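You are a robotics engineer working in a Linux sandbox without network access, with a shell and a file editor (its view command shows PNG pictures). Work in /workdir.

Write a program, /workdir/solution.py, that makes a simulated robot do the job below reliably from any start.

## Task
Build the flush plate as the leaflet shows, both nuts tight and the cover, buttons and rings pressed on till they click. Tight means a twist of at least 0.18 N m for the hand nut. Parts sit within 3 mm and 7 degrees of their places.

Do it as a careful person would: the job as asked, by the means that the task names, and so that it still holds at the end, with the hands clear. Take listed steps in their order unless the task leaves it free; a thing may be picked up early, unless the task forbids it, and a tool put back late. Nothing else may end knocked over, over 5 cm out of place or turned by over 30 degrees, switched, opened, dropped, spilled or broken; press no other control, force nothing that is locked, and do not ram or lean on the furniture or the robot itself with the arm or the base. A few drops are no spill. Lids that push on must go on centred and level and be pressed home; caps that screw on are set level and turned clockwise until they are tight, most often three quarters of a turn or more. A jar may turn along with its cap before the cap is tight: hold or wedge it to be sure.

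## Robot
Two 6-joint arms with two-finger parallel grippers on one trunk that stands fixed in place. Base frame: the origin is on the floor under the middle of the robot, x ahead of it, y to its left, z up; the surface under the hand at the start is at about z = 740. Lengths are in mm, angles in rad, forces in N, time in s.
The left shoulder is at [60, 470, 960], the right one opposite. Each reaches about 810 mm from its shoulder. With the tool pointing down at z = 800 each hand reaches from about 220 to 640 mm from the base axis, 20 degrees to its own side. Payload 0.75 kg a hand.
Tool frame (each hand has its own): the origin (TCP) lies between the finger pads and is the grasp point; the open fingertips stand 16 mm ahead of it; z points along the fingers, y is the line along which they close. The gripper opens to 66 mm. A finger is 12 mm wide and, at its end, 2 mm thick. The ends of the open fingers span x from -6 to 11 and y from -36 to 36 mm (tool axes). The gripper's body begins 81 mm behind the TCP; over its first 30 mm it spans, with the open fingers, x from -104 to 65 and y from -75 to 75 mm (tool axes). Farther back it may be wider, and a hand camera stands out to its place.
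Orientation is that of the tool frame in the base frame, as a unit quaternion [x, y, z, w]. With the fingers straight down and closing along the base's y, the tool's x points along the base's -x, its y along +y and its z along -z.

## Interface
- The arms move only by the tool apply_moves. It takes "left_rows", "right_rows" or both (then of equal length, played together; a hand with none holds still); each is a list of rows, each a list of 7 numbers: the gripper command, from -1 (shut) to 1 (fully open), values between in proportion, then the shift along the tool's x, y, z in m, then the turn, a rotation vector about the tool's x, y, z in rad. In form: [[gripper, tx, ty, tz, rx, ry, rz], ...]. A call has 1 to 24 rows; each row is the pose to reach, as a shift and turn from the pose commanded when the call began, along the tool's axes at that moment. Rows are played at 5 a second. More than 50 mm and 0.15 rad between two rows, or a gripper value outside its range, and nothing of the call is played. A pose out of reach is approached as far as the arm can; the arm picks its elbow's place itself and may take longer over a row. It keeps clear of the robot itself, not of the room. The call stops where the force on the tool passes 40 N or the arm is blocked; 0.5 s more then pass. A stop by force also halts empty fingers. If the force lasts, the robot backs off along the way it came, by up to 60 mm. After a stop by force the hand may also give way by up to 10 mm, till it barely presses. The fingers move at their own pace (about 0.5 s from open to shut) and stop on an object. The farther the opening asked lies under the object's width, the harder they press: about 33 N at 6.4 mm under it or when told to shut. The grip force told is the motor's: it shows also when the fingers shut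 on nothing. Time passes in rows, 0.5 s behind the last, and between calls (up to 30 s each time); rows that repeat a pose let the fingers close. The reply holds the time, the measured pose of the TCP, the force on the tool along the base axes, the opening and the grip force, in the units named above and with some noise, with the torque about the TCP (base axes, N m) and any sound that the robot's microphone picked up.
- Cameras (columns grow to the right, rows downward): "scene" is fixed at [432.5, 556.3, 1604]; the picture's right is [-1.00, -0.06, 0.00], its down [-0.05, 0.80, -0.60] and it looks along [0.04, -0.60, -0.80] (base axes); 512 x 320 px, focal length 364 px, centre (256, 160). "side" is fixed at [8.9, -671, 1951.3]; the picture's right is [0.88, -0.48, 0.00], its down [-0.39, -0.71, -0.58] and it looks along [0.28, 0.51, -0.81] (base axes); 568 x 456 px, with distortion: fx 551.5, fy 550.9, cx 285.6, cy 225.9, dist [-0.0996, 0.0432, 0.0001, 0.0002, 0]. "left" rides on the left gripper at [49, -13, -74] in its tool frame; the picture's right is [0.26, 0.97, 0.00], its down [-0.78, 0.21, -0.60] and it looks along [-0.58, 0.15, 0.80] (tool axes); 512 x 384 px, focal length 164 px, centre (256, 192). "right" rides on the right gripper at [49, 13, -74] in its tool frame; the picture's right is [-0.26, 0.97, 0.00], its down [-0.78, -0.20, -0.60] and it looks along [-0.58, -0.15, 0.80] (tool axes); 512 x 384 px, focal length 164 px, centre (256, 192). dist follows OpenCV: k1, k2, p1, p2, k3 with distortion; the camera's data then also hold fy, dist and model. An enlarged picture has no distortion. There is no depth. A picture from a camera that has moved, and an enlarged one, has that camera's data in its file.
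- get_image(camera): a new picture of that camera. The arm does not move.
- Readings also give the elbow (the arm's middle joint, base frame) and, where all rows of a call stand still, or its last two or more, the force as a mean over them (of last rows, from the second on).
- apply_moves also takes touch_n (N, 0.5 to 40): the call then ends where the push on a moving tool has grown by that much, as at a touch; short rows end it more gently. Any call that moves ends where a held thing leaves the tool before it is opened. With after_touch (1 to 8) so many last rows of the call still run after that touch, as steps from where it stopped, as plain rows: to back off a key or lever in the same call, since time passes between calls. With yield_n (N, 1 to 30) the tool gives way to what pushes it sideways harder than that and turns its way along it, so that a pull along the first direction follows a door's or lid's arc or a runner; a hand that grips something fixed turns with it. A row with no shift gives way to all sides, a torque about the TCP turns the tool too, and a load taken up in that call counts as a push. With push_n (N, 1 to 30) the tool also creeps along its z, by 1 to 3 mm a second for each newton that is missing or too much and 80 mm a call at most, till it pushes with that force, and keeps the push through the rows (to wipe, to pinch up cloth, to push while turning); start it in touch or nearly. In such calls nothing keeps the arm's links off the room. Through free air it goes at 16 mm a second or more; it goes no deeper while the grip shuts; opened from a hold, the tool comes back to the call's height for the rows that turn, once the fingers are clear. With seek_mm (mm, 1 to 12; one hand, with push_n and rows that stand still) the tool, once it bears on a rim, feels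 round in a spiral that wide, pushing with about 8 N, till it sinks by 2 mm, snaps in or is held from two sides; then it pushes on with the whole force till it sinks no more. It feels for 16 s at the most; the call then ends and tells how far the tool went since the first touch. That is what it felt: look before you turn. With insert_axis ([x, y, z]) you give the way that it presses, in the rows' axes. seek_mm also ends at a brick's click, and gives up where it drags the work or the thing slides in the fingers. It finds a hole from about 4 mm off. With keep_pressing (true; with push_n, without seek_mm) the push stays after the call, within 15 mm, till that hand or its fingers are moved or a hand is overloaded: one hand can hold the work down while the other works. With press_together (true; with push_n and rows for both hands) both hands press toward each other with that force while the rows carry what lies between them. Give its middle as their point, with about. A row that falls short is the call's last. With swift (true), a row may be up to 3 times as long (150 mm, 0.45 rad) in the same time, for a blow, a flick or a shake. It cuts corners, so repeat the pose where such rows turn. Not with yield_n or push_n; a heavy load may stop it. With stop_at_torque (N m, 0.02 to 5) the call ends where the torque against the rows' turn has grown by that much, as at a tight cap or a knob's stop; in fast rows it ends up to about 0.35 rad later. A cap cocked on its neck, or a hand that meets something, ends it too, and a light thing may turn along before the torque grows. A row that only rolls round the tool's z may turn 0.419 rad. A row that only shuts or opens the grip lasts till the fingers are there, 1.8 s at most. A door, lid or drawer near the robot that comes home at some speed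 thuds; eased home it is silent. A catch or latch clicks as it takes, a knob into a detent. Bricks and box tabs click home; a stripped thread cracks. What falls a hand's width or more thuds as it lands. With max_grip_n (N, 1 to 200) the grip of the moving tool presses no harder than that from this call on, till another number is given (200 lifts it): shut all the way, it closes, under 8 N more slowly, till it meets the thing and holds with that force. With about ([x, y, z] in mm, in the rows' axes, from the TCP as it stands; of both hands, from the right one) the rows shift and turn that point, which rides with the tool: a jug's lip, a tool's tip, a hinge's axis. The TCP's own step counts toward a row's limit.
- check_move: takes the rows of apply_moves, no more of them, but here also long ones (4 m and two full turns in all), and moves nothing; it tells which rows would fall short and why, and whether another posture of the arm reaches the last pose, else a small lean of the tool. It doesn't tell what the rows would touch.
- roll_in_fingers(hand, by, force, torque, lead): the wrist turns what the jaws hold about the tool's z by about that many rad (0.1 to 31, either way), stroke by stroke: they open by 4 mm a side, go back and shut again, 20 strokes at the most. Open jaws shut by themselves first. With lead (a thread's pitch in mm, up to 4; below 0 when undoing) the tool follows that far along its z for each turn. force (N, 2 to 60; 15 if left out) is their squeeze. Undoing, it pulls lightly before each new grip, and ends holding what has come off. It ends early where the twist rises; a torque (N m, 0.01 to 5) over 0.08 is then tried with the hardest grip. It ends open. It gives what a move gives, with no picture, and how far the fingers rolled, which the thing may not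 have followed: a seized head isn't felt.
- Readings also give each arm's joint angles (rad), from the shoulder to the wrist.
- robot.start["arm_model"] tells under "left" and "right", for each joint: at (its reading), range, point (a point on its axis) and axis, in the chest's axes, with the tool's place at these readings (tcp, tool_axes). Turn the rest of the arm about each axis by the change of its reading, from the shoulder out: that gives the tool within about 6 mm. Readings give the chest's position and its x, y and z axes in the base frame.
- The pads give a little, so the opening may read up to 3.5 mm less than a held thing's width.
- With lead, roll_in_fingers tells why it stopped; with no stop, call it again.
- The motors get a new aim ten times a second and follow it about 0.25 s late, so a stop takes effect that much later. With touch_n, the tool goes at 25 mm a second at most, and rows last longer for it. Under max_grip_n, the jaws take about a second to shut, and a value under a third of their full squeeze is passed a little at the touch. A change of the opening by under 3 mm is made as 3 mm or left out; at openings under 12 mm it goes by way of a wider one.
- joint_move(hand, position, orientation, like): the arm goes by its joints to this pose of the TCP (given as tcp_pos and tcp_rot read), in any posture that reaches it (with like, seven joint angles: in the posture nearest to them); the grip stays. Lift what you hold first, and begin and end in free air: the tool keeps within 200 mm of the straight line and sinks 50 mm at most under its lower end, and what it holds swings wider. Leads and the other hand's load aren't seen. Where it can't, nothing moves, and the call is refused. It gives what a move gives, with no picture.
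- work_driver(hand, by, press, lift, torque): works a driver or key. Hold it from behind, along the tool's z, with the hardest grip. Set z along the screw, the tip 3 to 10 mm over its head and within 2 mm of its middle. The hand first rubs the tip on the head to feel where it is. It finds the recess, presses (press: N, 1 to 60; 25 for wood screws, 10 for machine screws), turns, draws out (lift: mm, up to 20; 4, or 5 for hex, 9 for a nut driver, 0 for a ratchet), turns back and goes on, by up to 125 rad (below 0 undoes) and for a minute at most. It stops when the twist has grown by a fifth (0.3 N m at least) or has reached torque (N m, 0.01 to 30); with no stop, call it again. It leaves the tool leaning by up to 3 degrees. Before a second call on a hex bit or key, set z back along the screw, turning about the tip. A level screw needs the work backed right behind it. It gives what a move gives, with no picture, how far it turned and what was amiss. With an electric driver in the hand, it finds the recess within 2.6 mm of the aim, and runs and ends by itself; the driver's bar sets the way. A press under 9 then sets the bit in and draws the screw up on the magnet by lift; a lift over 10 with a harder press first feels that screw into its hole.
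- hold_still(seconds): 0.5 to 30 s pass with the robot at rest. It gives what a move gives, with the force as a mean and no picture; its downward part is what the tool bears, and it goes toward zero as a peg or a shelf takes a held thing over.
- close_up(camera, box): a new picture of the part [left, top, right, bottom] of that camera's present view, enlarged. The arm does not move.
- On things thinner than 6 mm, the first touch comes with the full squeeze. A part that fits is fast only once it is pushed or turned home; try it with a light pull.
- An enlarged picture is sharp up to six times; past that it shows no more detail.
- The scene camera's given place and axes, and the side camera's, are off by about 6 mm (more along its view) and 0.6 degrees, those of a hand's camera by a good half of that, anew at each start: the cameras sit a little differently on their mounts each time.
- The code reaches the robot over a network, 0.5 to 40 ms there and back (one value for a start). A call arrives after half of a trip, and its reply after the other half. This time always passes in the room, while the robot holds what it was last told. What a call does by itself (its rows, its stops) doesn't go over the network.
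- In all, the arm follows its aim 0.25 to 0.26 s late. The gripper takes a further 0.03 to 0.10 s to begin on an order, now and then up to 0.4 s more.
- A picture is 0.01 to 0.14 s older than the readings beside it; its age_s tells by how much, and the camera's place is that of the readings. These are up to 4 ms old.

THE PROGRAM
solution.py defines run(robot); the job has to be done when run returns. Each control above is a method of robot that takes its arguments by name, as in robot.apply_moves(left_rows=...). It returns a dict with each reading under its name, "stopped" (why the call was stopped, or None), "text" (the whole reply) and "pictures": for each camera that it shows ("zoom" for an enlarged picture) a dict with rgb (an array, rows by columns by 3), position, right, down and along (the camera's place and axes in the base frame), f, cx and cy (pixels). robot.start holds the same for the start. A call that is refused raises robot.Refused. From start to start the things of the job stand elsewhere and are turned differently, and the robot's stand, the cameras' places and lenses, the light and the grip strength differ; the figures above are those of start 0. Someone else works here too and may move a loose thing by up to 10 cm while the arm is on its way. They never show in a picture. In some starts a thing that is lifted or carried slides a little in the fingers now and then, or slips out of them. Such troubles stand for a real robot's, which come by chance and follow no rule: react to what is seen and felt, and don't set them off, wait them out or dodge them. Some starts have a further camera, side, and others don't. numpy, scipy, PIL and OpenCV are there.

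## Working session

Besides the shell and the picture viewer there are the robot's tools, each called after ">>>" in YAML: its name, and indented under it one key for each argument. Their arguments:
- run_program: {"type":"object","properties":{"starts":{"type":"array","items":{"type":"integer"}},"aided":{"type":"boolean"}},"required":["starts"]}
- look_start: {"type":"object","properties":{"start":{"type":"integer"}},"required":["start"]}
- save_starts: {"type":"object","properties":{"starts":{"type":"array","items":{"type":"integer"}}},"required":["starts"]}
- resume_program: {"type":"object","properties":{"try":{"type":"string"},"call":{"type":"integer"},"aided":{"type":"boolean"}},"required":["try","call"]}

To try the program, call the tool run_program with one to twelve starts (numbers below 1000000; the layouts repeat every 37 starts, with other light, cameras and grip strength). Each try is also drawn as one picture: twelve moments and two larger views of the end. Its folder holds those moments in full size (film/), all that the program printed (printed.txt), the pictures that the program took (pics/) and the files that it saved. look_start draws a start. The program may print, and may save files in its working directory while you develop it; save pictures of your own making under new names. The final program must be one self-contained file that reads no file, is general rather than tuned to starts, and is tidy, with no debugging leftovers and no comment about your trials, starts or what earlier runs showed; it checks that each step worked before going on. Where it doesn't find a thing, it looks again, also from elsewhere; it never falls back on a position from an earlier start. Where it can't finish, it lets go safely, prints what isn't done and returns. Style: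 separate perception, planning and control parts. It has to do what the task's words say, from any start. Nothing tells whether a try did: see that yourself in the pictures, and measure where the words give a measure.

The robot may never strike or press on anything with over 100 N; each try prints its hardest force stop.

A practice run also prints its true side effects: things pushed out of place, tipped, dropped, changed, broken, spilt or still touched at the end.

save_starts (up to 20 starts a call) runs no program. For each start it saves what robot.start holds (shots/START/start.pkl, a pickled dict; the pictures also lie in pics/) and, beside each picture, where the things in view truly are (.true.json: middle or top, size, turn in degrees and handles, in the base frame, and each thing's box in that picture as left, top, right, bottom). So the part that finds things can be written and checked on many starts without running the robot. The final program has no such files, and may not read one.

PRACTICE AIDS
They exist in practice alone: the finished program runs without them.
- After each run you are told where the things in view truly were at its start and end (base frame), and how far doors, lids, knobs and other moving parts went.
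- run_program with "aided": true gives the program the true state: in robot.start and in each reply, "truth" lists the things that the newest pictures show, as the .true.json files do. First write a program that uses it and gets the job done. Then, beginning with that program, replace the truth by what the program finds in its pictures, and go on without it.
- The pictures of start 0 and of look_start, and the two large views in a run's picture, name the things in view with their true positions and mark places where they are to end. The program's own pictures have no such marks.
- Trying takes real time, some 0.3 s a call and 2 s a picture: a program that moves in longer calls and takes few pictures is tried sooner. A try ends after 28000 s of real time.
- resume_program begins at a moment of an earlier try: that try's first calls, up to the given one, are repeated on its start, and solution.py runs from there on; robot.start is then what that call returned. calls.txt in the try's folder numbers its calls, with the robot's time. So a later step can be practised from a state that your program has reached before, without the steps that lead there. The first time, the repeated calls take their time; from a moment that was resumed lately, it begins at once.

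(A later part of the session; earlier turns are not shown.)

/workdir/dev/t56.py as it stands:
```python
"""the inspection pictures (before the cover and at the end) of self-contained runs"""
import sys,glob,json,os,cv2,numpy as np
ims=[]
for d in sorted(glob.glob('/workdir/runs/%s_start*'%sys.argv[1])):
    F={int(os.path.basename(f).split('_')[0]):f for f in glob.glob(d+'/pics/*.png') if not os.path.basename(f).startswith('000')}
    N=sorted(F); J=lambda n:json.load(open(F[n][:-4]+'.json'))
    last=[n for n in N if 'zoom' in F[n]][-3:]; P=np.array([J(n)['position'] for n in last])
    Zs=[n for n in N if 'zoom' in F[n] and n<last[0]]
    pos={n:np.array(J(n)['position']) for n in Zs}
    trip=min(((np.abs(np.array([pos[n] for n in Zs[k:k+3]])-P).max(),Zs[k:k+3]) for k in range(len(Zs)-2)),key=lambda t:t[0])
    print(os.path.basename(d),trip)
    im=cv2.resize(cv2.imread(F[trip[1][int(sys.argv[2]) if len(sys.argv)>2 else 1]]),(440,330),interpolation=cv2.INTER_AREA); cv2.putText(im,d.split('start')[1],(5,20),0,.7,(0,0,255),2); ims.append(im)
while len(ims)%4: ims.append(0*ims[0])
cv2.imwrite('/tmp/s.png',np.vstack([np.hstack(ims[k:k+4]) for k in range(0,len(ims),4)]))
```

>>> run_program:
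  starts: [666000,666001,666002,666004,666005,666006,666008,666009]

```text
start 666000: the program ran to its end; ended at 1177 s after 884 calls; force stops 0; side effects: none; picture: runs/080_start666000/film.png
truly, at the start (base frame, mm): cross brace middle [607.0, 205.0, 764.0], turned -90.0 degrees; red push rod middle [332.0, 282.0, 766.0], turned 106.0 degrees; return spring middle [508.0, 207.0, 756.0], turned 100.0 degrees; blue push rod middle [313.0, 41.0, 766.0], turned 135.0 degrees; return spring middle [397.0, 259.0, 756.0], turned -23.0 degrees; hand nut middle [460.0, 227.0, 757.0], turned 3.0 degrees; large flush button middle [347.0, -109.0, 761.0], turned 161.0 degrees; hand nut middle [335.0, 102.0, 757.0], turned -98.0 degrees; small flush button middle [329.0, -274.0, 761.0], turned 102.0 degrees; cover plate middle [496.0, -269.0, 767.0], turned -90.0 degrees; large trim ring middle [517.0, 130.0, 754.0], turned -90.0 degrees; small trim ring middle [363.0, -188.0, 754.0], turned 165.0 degrees; flush plate leaflet middle [633.0, -105.0, 897.0], turned -90.0 degrees; back plate middle [472.0, -35.0, 769.0], turned -90.0 degrees; guest soap middle [385.0, -430.0, 751.0], turned -90.0 degrees; flush plate board middle [502.0, -45.0, 749.0], turned -90.0 degrees
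truly, at the end (base frame, mm): cross brace middle [469.0, -37.0, 762.0], turned -90.0 degrees; red push rod middle [469.0, 5.0, 774.0], turned 78.0 degrees; blue push rod middle [469.0, -79.0, 774.0], turned 122.0 degrees; hand nut middle [427.0, -37.0, 775.0], turned -52.0 degrees; large flush button middle [469.0, 5.0, 793.0], turned 161.0 degrees; small flush button middle [469.0, -79.0, 793.0], turned 124.0 degrees; cover plate middle [469.0, -37.0, 777.0], turned -90.0 degrees; large trim ring middle [469.0, 5.0, 796.0], turned -91.0 degrees; small trim ring middle [469.0, -79.0, 796.0], turned 164.0 degrees; guest soap middle [385.0, -430.0, 751.0], turned -90.0 degrees; lip balm tin middle [468.0, -430.0, 750.0], turned -90.0 degrees; green guest tray left front ear middle [372.0, -558.0, 741.0], turned to -0.0 degrees (shut 90.0, open 0.0); green guest tray left inner wall middle [448.0, -512.0, 741.0], turned to -0.0 degrees (shut 90.0, open 0.0); green guest tray left wall top middle [448.0, -535.0, 741.0], turned to -0.0 degrees (shut 90.0, open 0.0); green guest tray left outer wall middle [448.0, -558.0, 741.0], turned to 0.0 degrees (shut 90.0, open 0.0); hand lotion middle [555.0, -430.0, 776.0], turned -90.0 degrees
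truly, parts that move: green guest tray left inner wall turns from 90 (shut) to 0 (open) degrees: -0 at the start, -0 to -0 on the way, -0 at the end; green guest tray left front ear turns from 90 (shut) to 0 (open) degrees: -0 at the start, -0 to -0 on the way, -0 at the end; green guest tray left wall top turns from 90 (shut) to 0 (open) degrees: -0 at the start, -0 to -0 on the way, -0 at the end; green guest tray left outer wall turns from 90 (shut) to 0 (open) degrees: 0 at the start, 0 to 0 on the way, 0 at the end
Trying again: the small flush button is not where it was expected.
The flush plate is built.

start 666001: the program ran to its end; ended at 942 s after 709 calls; force stops 0; side effects: none; picture: runs/080_start666001/film.png
truly, at the start (base frame, mm): cross brace middle [607.0, 305.0, 764.0], turned -90.0 degrees; red push rod middle [397.0, 347.0, 766.0], turned -174.0 degrees; return spring middle [402.0, 204.0, 756.0], turned -54.0 degrees; blue push rod middle [328.0, 66.0, 766.0], turned 12.0 degrees; return spring middle [316.0, 132.0, 756.0], turned -144.0 degrees; hand nut middle [322.0, 313.0, 757.0], turned 13.0 degrees; large flush button middle [328.0, -33.0, 761.0], turned -28.0 degrees; hand nut middle [321.0, 227.0, 757.0], turned -118.0 degrees; small flush button middle [374.0, 114.0, 761.0], turned -88.0 degrees; cover plate middle [496.0, -169.0, 767.0], turned -90.0 degrees; large trim ring middle [448.0, 331.0, 754.0], turned 88.0 degrees; small trim ring middle [344.0, -174.0, 754.0], turned 57.0 degrees; back plate middle [472.0, 65.0, 769.0], turned -90.0 degrees; flush plate board middle [502.0, 55.0, 749.0], turned -90.0 degrees; flush plate leaflet middle [634.0, -5.0, 897.0], turned -90.0 degrees;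 guest soap middle [385.0, -330.0, 751.0], turned -90.0 degrees
truly, at the end (base frame, mm): cross brace middle [471.0, 67.0, 762.0], turned -90.0 degrees; red push rod middle [471.0, 108.0, 774.0], turned 154.0 degrees; blue push rod middle [470.0, 24.0, 774.0], turned 29.0 degrees; return spring middle [470.0, 109.0, 774.0], turned -128.0 degrees; hand nut middle [429.0, 66.0, 775.0], turned -25.0 degrees; large flush button middle [471.0, 108.0, 793.0], turned -13.0 degrees; small flush button middle [470.0, 24.0, 793.0], turned -103.0 degrees; cover plate middle [471.0, 66.0, 777.0], turned -90.0 degrees; large trim ring middle [471.0, 108.0, 796.0], turned 88.0 degrees; small trim ring middle [471.0, 24.0, 796.0], turned 27.0 degrees; guest soap middle [385.0, -330.0, 751.0], turned -90.0 degrees; green guest tray left front ear middle [372.0, -458.0, 741.0], turned to -0.0 degrees (shut 90.0, open 0.0); green guest tray left inner wall middle [448.0, -412.0, 741.0], turned to -0.0 degrees (shut 90.0, open 0.0); green guest tray left wall top middle [448.0, -435.0, 741.0], turned to -0.0 degrees (shut 90.0, open 0.0); lip balm tin middle [468.0, -330.0, 750.0], turned -90.0 degrees; green guest tray left outer wall middle [448.0, -458.0, 741.0], turned to 0.0 degrees (shut 90.0, open 0.0)
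truly, parts that move: green guest tray left inner wall turns from 90 (shut) to 0 (open) degrees: -0 at the start, -0 to -0 on the way, -0 at the end; green guest tray left front ear turns from 90 (shut) to 0 (open) degrees: -0 at the start, -0 to -0 on the way, -0 at the end; green guest tray left wall top turns from 90 (shut) to 0 (open) degrees: -0 at the start, -0 to -0 on the way, -0 at the end; green guest tray left outer wall turns from 90 (shut) to 0 (open) degrees: 0 at the start, 0 to 0 on the way, 0 at the end
The flush plate is built.

start 666002: the program ran to its end; ended at 1057 s after 824 calls; force stops 0; side effects: none; picture: runs/080_start666002/film.png
truly, at the start (base frame, mm): cross brace middle [557.0, 305.0, 764.0], turned -90.0 degrees; red push rod middle [402.0, 263.0, 766.0], turned 59.0 degrees; return spring middle [451.0, 286.0, 756.0], turned 156.0 degrees; blue push rod middle [290.0, 172.0, 766.0], turned 70.0 degrees; return spring middle [270.0, 229.0, 756.0], turned -177.0 degrees; hand nut middle [314.0, 58.0, 757.0], turned 149.0 degrees; large flush button middle [291.0, -56.0, 761.0], turned 25.0 degrees; hand nut middle [465.0, 336.0, 757.0], turned -150.0 degrees; small flush button middle [322.0, -158.0, 761.0], turned -90.0 degrees; cover plate middle [446.0, -169.0, 767.0], turned -90.0 degrees; large trim ring middle [467.0, 230.0, 754.0], turned -90.0 degrees; small trim ring middle [281.0, -255.0, 754.0], turned -46.0 degrees; flush plate leaflet middle [584.0, -5.0, 897.0], turned -90.0 degrees; back plate middle [422.0, 65.0, 769.0], turned -90.0 degrees; flush plate board middle [452.0, 55.0, 749.0], turned -90.0 degrees; guest soap middle [335.0, -330.0, 751.0], turned -90.0 degrees
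truly, at the end (base frame, mm): cross brace middle [423.0, 63.0, 762.0], turned -90.0 degrees; red push rod middle [423.0, 105.0, 774.0], turned 47.0 degrees; return spring middle [423.0, 21.0, 774.0], turned 139.0 degrees; blue push rod middle [423.0, 21.0, 774.0], turned 71.0 degrees; return spring middle [423.0, 106.0, 774.0], turned 179.0 degrees; hand nut middle [381.0, 63.0, 775.0], turned 138.0 degrees; large flush button middle [423.0, 105.0, 793.0], turned 36.0 degrees; hand nut middle [465.0, 63.0, 775.0], turned 111.0 degrees; small flush button middle [423.0, 21.0, 793.0], turned -74.0 degrees; cover plate middle [423.0, 63.0, 777.0], turned -90.0 degrees; large trim ring middle [423.0, 105.0, 796.0], turned -155.0 degrees; small trim ring middle [423.0, 21.0, 796.0], turned -76.0 degrees; guest soap middle [335.0, -330.0, 751.0], turned -90.0 degrees; green guest tray left front ear middle [322.0, -458.0, 741.0], turned to -0.0 degrees (shut 90.0, open 0.0); green guest tray left inner wall middle [398.0, -412.0, 741.0], turned to -0.0 degrees (shut 90.0, open 0.0); lip balm tin middle [418.0, -330.0, 750.0], turned -90.0 degrees
truly, parts that move: green guest tray left inner wall turns from 90 (shut) to 0 (open) degrees: -0 at the start, -0 to -0 on the way, -0 at the end; green guest tray left front ear turns from 90 (shut) to 0 (open) degrees: -0 at the start, -0 to -0 on the way, -0 at the end
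Trying again: the left arm did not get through: stopped in row 5 (left hand): the held thing left the tool; the commanded pose is now the measured one.
The flush plate is built.

start 666004: the program ran to its end; ended at 976 s after 740 calls; force stops 0; side effects: none; picture: runs/080_start666004/film.png
truly, at the start (base frame, mm): cross brace middle [657.0, 305.0, 764.0], turned -90.0 degrees; red push rod middle [373.0, -18.0, 766.0], turned 80.0 degrees; return spring middle [365.0, 255.0, 756.0], turned -89.0 degrees; blue push rod middle [370.0, 131.0, 766.0], turned -127.0 degrees; return spring middle [488.0, 251.0, 756.0], turned 142.0 degrees; hand nut middle [410.0, 155.0, 757.0], turned 141.0 degrees; large flush button middle [408.0, 60.0, 761.0], turned 150.0 degrees; hand nut middle [368.0, 304.0, 757.0], turned -179.0 degrees; small flush button middle [421.0, -17.0, 761.0], turned -96.0 degrees; cover plate middle [546.0, -169.0, 767.0], turned -90.0 degrees; large trim ring middle [550.0, 258.0, 754.0], turned -70.0 degrees; small trim ring middle [383.0, -231.0, 754.0], turned -138.0 degrees; back plate middle [522.0, 65.0, 769.0], turned -90.0 degrees; guest soap middle [435.0, -330.0, 751.0], turned -90.0 degrees; flush plate board middle [552.0, 55.0, 749.0], turned -90.0 degrees; flush plate leaflet middle [684.0, -5.0, 897.0], turned -90.0 degrees
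truly, at the end (base frame, mm): cross brace middle [524.0, 64.0, 762.0], turned -90.0 degrees; red push rod middle [523.0, 106.0, 774.0], turned 95.0 degrees; blue push rod middle [523.0, 22.0, 774.0], turned -142.0 degrees; return spring middle [523.0, 21.0, 774.0], turned 158.0 degrees; hand nut middle [565.0, 64.0, 775.0], turned 138.0 degrees; large flush button middle [523.0, 106.0, 793.0], turned 165.0 degrees; small flush button middle [523.0, 22.0, 793.0], turned -96.0 degrees; cover plate middle [523.0, 64.0, 777.0], turned -90.0 degrees; large trim ring middle [523.0, 106.0, 796.0], turned -100.0 degrees; small trim ring middle [523.0, 22.0, 796.0], turned -46.0 degrees; guest soap middle [435.0, -330.0, 751.0], turned -90.0 degrees; green guest tray left front ear middle [422.0, -458.0, 741.0], turned to -0.0 degrees (shut 90.0, open 0.0); green guest tray left inner wall middle [498.0, -412.0, 741.0], turned to -0.0 degrees (shut 90.0, open 0.0); green guest tray left wall top middle [498.0, -435.0, 741.0], turned to -0.0 degrees (shut 90.0, open 0.0); green guest tray left outer wall middle [498.0, -458.0, 741.0], turned to 0.0 degrees (shut 90.0, open 0.0); lip balm tin middle [518.0, -330.0, 750.0], turned -90.0 degrees
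truly, parts that move: green guest tray left inner wall turns from 90 (shut) to 0 (open) degrees: -0 at the start, -0 to -0 on the way, -0 at the end; green guest tray left front ear turns from 90 (shut) to 0 (open) degrees: -0 at the start, -0 to -0 on the way, -0 at the end; green guest tray left wall top turns from 90 (shut) to 0 (open) degrees: -0 at the start, -0 to -0 on the way, -0 at the end; green guest tray left outer wall turns from 90 (shut) to 0 (open) degrees: 0 at the start, 0 to 0 on the way, 0 at the end
The flush plate is built.

start 666005: the program ran to its end; ended at 1075 s after 828 calls; force stops 0; side effects: none; picture: runs/080_start666005/film.png
truly, at the start (base frame, mm): cross brace middle [607.0, 305.0, 764.0], turned -90.0 degrees; red push rod middle [387.0, 266.0, 766.0], turned 129.0 degrees; return spring middle [479.0, 349.0, 756.0], turned -148.0 degrees; blue push rod middle [319.0, 224.0, 766.0], turned 79.0 degrees; return spring middle [370.0, 152.0, 756.0], turned 63.0 degrees; hand nut middle [357.0, 105.0, 757.0], turned -11.0 degrees; large flush button middle [331.0, -25.0, 761.0], turned 92.0 degrees; hand nut middle [483.0, 295.0, 757.0], turned -178.0 degrees; small flush button middle [327.0, -318.0, 752.0], turned -68.0 degrees; cover plate middle [496.0, -169.0, 767.0], turned -90.0 degrees; large trim ring middle [343.0, 372.0, 754.0], turned -59.0 degrees; small trim ring middle [326.0, -217.0, 754.0], turned -103.0 degrees; back plate middle [472.0, 65.0, 769.0], turned -90.0 degrees; flush plate board middle [502.0, 55.0, 749.0], turned -90.0 degrees; flush plate leaflet middle [634.0, -5.0, 897.0], turned -90.0 degrees; guest soap middle [385.0, -330.0, 751.0], turned -90.0 degrees
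truly, at the end (base frame, mm): cross brace middle [469.0, 70.0, 762.0], turned -90.0 degrees; red push rod middle [469.0, 111.0, 774.0], turned 116.0 degrees; return spring middle [469.0, 111.0, 774.0], turned -179.0 degrees; blue push rod middle [469.0, 27.0, 774.0], turned 83.0 degrees; return spring middle [469.0, 27.0, 774.0], turned 64.0 degrees; hand nut middle [511.0, 69.0, 775.0], turned -34.0 degrees; large flush button middle [469.0, 111.0, 793.0], turned 107.0 degrees; hand nut middle [427.0, 69.0, 775.0], turned 130.0 degrees; small flush button middle [469.0, 27.0, 793.0], turned 21.0 degrees; cover plate middle [469.0, 69.0, 777.0], turned -90.0 degrees; large trim ring middle [469.0, 111.0, 796.0], turned -90.0 degrees; small trim ring middle [469.0, 27.0, 796.0], turned -132.0 degrees; guest soap middle [385.0, -330.0, 751.0], turned -90.0 degrees; green guest tray left front ear middle [372.0, -458.0, 741.0], turned to -0.0 degrees (shut 90.0, open 0.0); green guest tray left inner wall middle [448.0, -412.0, 741.0], turned to -0.0 degrees (shut 90.0, open 0.0); green guest tray left wall top middle [448.0, -435.0, 741.0], turned to -0.0 degrees (shut 90.0, open 0.0)
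truly, parts that move: green guest tray left inner wall turns from 90 (shut) to 0 (open) degrees: -0 at the start, -0 to -0 on the way, -0 at the end; green guest tray left front ear turns from 90 (shut) to 0 (open) degrees: -0 at the start, -0 to -0 on the way, -0 at the end; green guest tray left wall top turns from 90 (shut) to 0 (open) degrees: -0 at the start, -0 to -0 on the way, -0 at the end
Trying again: the far hand nut is not where it was expected.
The flush plate is built.

start 666006: the program ran to its end; ended at 1083 s after 818 calls; force stops 0; side effects: none; picture: runs/080_start666006/film.png
truly, at the start (base frame, mm): cross brace middle [607.0, 255.0, 764.0], turned -90.0 degrees; red push rod middle [313.0, 49.0, 766.0], turned 58.0 degrees; return spring middle [385.0, 78.0, 756.0], turned -31.0 degrees; blue push rod middle [352.0, 35.0, 766.0], turned -9.0 degrees; return spring middle [366.0, 282.0, 756.0], turned -24.0 degrees; hand nut middle [517.0, 270.0, 757.0], turned -90.0 degrees; large flush button middle [344.0, -87.0, 761.0], turned -8.0 degrees; hand nut middle [476.0, 256.0, 757.0], turned 4.0 degrees; small flush button middle [320.0, -193.0, 761.0], turned -84.0 degrees; cover plate middle [496.0, -219.0, 767.0], turned -90.0 degrees; large trim ring middle [332.0, 143.0, 754.0], turned 99.0 degrees; small trim ring middle [326.0, -306.0, 754.0], turned 118.0 degrees; back plate middle [472.0, 15.0, 769.0], turned -90.0 degrees; flush plate leaflet middle [634.0, -55.0, 897.0], turned -90.0 degrees; flush plate board middle [502.0, 5.0, 749.0], turned -90.0 degrees; guest soap middle [385.0, -380.0, 751.0], turned -90.0 degrees
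truly, at the end (base frame, mm): cross brace middle [471.0, 16.0, 762.0], turned -90.0 degrees; red push rod middle [471.0, 58.0, 774.0], turned 75.0 degrees; return spring middle [471.0, 58.0, 774.0], turned -60.0 degrees; blue push rod middle [471.0, -26.0, 774.0], turned -28.0 degrees; return spring middle [471.0, -26.0, 774.0], turned 23.0 degrees; hand nut middle [513.0, 16.0, 775.0], turned -159.0 degrees; large flush button middle [471.0, 58.0, 793.0], turned 7.0 degrees; hand nut middle [429.0, 16.0, 775.0], turned -49.0 degrees; small flush button middle [471.0, -26.0, 793.0], turned -84.0 degrees; cover plate middle [471.0, 16.0, 777.0], turned -90.0 degrees; large trim ring middle [471.0, 58.0, 796.0], turned 98.0 degrees; small trim ring middle [471.0, -26.0, 796.0], turned 162.0 degrees; guest soap middle [385.0, -380.0, 751.0], turned -90.0 degrees; green guest tray left front ear middle [372.0, -508.0, 741.0], turned to -0.0 degrees (shut 90.0, open 0.0); lip balm tin middle [468.0, -380.0, 750.0], turned -90.0 degrees; green guest tray left inner wall middle [448.0, -462.0, 741.0], turned to -0.0 degrees (shut 90.0, open 0.0)
truly, parts that move: green guest tray left inner wall turns from 90 (shut) to 0 (open) degrees: -0 at the start, -0 to -0 on the way, -0 at the end; green guest tray left front ear turns from 90 (shut) to 0 (open) degrees: -0 at the start, -0 to -0 on the way, -0 at the end
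The flush plate is built.

start 666008: the program ran to its end; ended at 1043 s after 743 calls; force stops 0; side effects: none; picture: runs/080_start666008/film.png
truly, at the start (base frame, mm): cross brace middle [557.0, 355.0, 764.0], turned -90.0 degrees; return spring middle [330.0, 312.0, 756.0], turned -109.0 degrees; blue push rod middle [482.0, 392.0, 766.0], turned 169.0 degrees; return spring middle [287.0, 249.0, 756.0], turned -124.0 degrees; hand nut middle [317.0, 134.0, 757.0], turned -17.0 degrees; large flush button middle [308.0, 2.0, 761.0], turned -78.0 degrees; hand nut middle [275.0, 443.0, 752.0], turned 137.0 degrees; small flush button middle [291.0, -120.0, 761.0], turned -126.0 degrees; cover plate middle [446.0, -119.0, 767.0], turned -90.0 degrees; large trim ring middle [452.0, 324.0, 754.0], turned 155.0 degrees; small trim ring middle [302.0, -206.0, 754.0], turned -142.0 degrees; flush plate leaflet middle [584.0, 45.0, 897.0], turned -90.0 degrees; back plate middle [422.0, 115.0, 769.0], turned -90.0 degrees; flush plate board middle [452.0, 105.0, 749.0], turned -90.0 degrees; guest soap middle [335.0, -280.0, 751.0], turned -90.0 degrees; lip balm tin middle [418.0, -280.0, 750.0], turned -90.0 degrees
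truly, at the end (base frame, mm): cross brace middle [420.0, 116.0, 762.0], turned -90.0 degrees; return spring middle [419.0, 158.0, 774.0], turned -122.0 degrees; blue push rod middle [420.0, 73.0, 774.0], turned 141.0 degrees; return spring middle [420.0, 73.0, 774.0], turned -121.0 degrees; large flush button middle [419.0, 158.0, 793.0], turned -62.0 degrees; hand nut middle [378.0, 116.0, 775.0], turned -49.0 degrees; small flush button middle [420.0, 73.0, 793.0], turned -96.0 degrees; cover plate middle [420.0, 116.0, 777.0], turned -90.0 degrees; large trim ring middle [420.0, 158.0, 796.0], turned 125.0 degrees; small trim ring middle [419.0, 74.0, 796.0], turned 173.0 degrees; green guest tray left front ear middle [322.0, -408.0, 741.0], turned to -0.0 degrees (shut 90.0, open 0.0); guest soap middle [335.0, -280.0, 751.0], turned -90.0 degrees; green guest tray left wall top middle [398.0, -385.0, 741.0], turned to -0.0 degrees (shut 90.0, open 0.0); green guest tray left inner wall middle [398.0, -362.0, 741.0], turned to -0.0 degrees (shut 90.0, open 0.0); green guest tray left outer wall middle [398.0, -408.0, 741.0], turned to 0.0 degrees (shut 90.0, open 0.0); green guest tray front wall middle [321.0, -535.0, 741.0], turned to -0.0 degrees (shut 90.0, open 0.0)
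truly, parts that move: green guest tray left inner wall turns from 90 (shut) to 0 (open) degrees: -0 at the start, -0 to -0 on the way, -0 at the end; green guest tray left front ear turns from 90 (shut) to 0 (open) degrees: -0 at the start, -0 to -0 on the way, -0 at the end; green guest tray left wall top turns from 90 (shut) to 0 (open) degrees: -0 at the start, -0 to -0 on the way, -0 at the end; green guest tray left outer wall turns from 90 (shut) to 0 (open) degrees: 0 at the start, 0 to 0 on the way, 0 at the end; green guest tray front wall turns from 90 (shut) to 0 (open) degrees: -0 at the start, -0 to -0 on the way, -0 at the end
The flush plate is built.

start 666009: the program ran to its end; ended at 1143 s after 839 calls; force stops 0; side effects: none; picture: runs/080_start666009/film.png
truly, at the start (base frame, mm): cross brace middle [607.0, 205.0, 764.0], turned -90.0 degrees; red push rod middle [381.0, 153.0, 766.0], turned 36.0 degrees; return spring middle [545.0, 96.0, 756.0], turned 123.0 degrees; blue push rod middle [474.0, 181.0, 766.0], turned -139.0 degrees; return spring middle [324.0, 144.0, 756.0], turned 75.0 degrees; hand nut middle [514.0, 203.0, 757.0], turned -32.0 degrees; large flush button middle [344.0, -185.0, 761.0], turned 170.0 degrees; hand nut middle [348.0, -94.0, 757.0], turned -153.0 degrees; small flush button middle [372.0, -258.0, 761.0], turned -90.0 degrees; cover plate middle [496.0, -269.0, 767.0], turned -90.0 degrees; large trim ring middle [337.0, 4.0, 754.0], turned 60.0 degrees; small trim ring middle [334.0, -331.0, 754.0], turned -111.0 degrees; back plate middle [472.0, -35.0, 769.0], turned -90.0 degrees; flush plate board middle [502.0, -45.0, 749.0], turned -90.0 degrees; flush plate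 leaflet middle [634.0, -105.0, 897.0], turned -90.0 degrees; guest soap middle [385.0, -430.0, 751.0], turned -90.0 degrees
truly, at the end (base frame, mm): cross brace middle [469.0, -37.0, 762.0], turned -90.0 degrees; red push rod middle [469.0, 5.0, 774.0], turned 36.0 degrees; blue push rod middle [470.0, -79.0, 774.0], turned 178.0 degrees; large flush button middle [469.0, 5.0, 793.0], turned -160.0 degrees; hand nut middle [512.0, -37.0, 775.0], turned 161.0 degrees; small flush button middle [470.0, -79.0, 793.0], turned -75.0 degrees; cover plate middle [470.0, -37.0, 777.0], turned -90.0 degrees; large trim ring middle [470.0, 5.0, 796.0], turned 75.0 degrees; small trim ring middle [470.0, -79.0, 796.0], turned -91.0 degrees; guest soap middle [385.0, -430.0, 751.0], turned -90.0 degrees; lip balm tin middle [468.0, -430.0, 750.0], turned -90.0 degrees; green guest tray left front ear middle [372.0, -558.0, 741.0], turned to -0.0 degrees (shut 90.0, open 0.0); green guest tray left inner wall middle [448.0, -512.0, 741.0], turned to -0.0 degrees (shut 90.0, open 0.0); green guest tray left wall top middle [448.0, -535.0, 741.0], turned to -0.0 degrees (shut 90.0, open 0.0); green guest tray left outer wall middle [448.0, -558.0, 741.0], turned to 0.0 degrees (shut 90.0, open 0.0); hand lotion middle [555.0, -430.0, 776.0], turned -90.0 degrees
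truly, parts that move: green guest tray left inner wall turns from 90 (shut) to 0 (open) degrees: -0 at the start, -0 to -0 on the way, -0 at the end; green guest tray left front ear turns from 90 (shut) to 0 (open) degrees: -0 at the start, -0 to -0 on the way, -0 at the end; green guest tray left wall top turns from 90 (shut) to 0 (open) degrees: -0 at the start, -0 to -0 on the way, -0 at the end; green guest tray left outer wall turns from 90 (shut) to 0 (open) degrees: 0 at the start, 0 to 0 on the way, 0 at the end
Trying again: the cover plate is not where it was expected.
The flush plate is built.
```

```bash
cd /workdir; cd dev; python t56.py 080 0
```

```text
080_start666000 (np.float64(4.0), [594, 598, 601])
080_start666001 (np.float64(1.2000000000000028), [491, 494, 497])
080_start666002 (np.float64(1.5), [592, 595, 598])
080_start666004 (np.float64(1.2000000000000455), [521, 524, 527])
080_start666005 (np.float64(1.6000000000000227), [600, 603, 606])
080_start666006 (np.float64(5.5), [593, 596, 599])
080_start666008 (np.float64(1.8000000000000114), [501, 504, 507])
080_start666009 (np.float64(3.5), [546, 549, 552])
```

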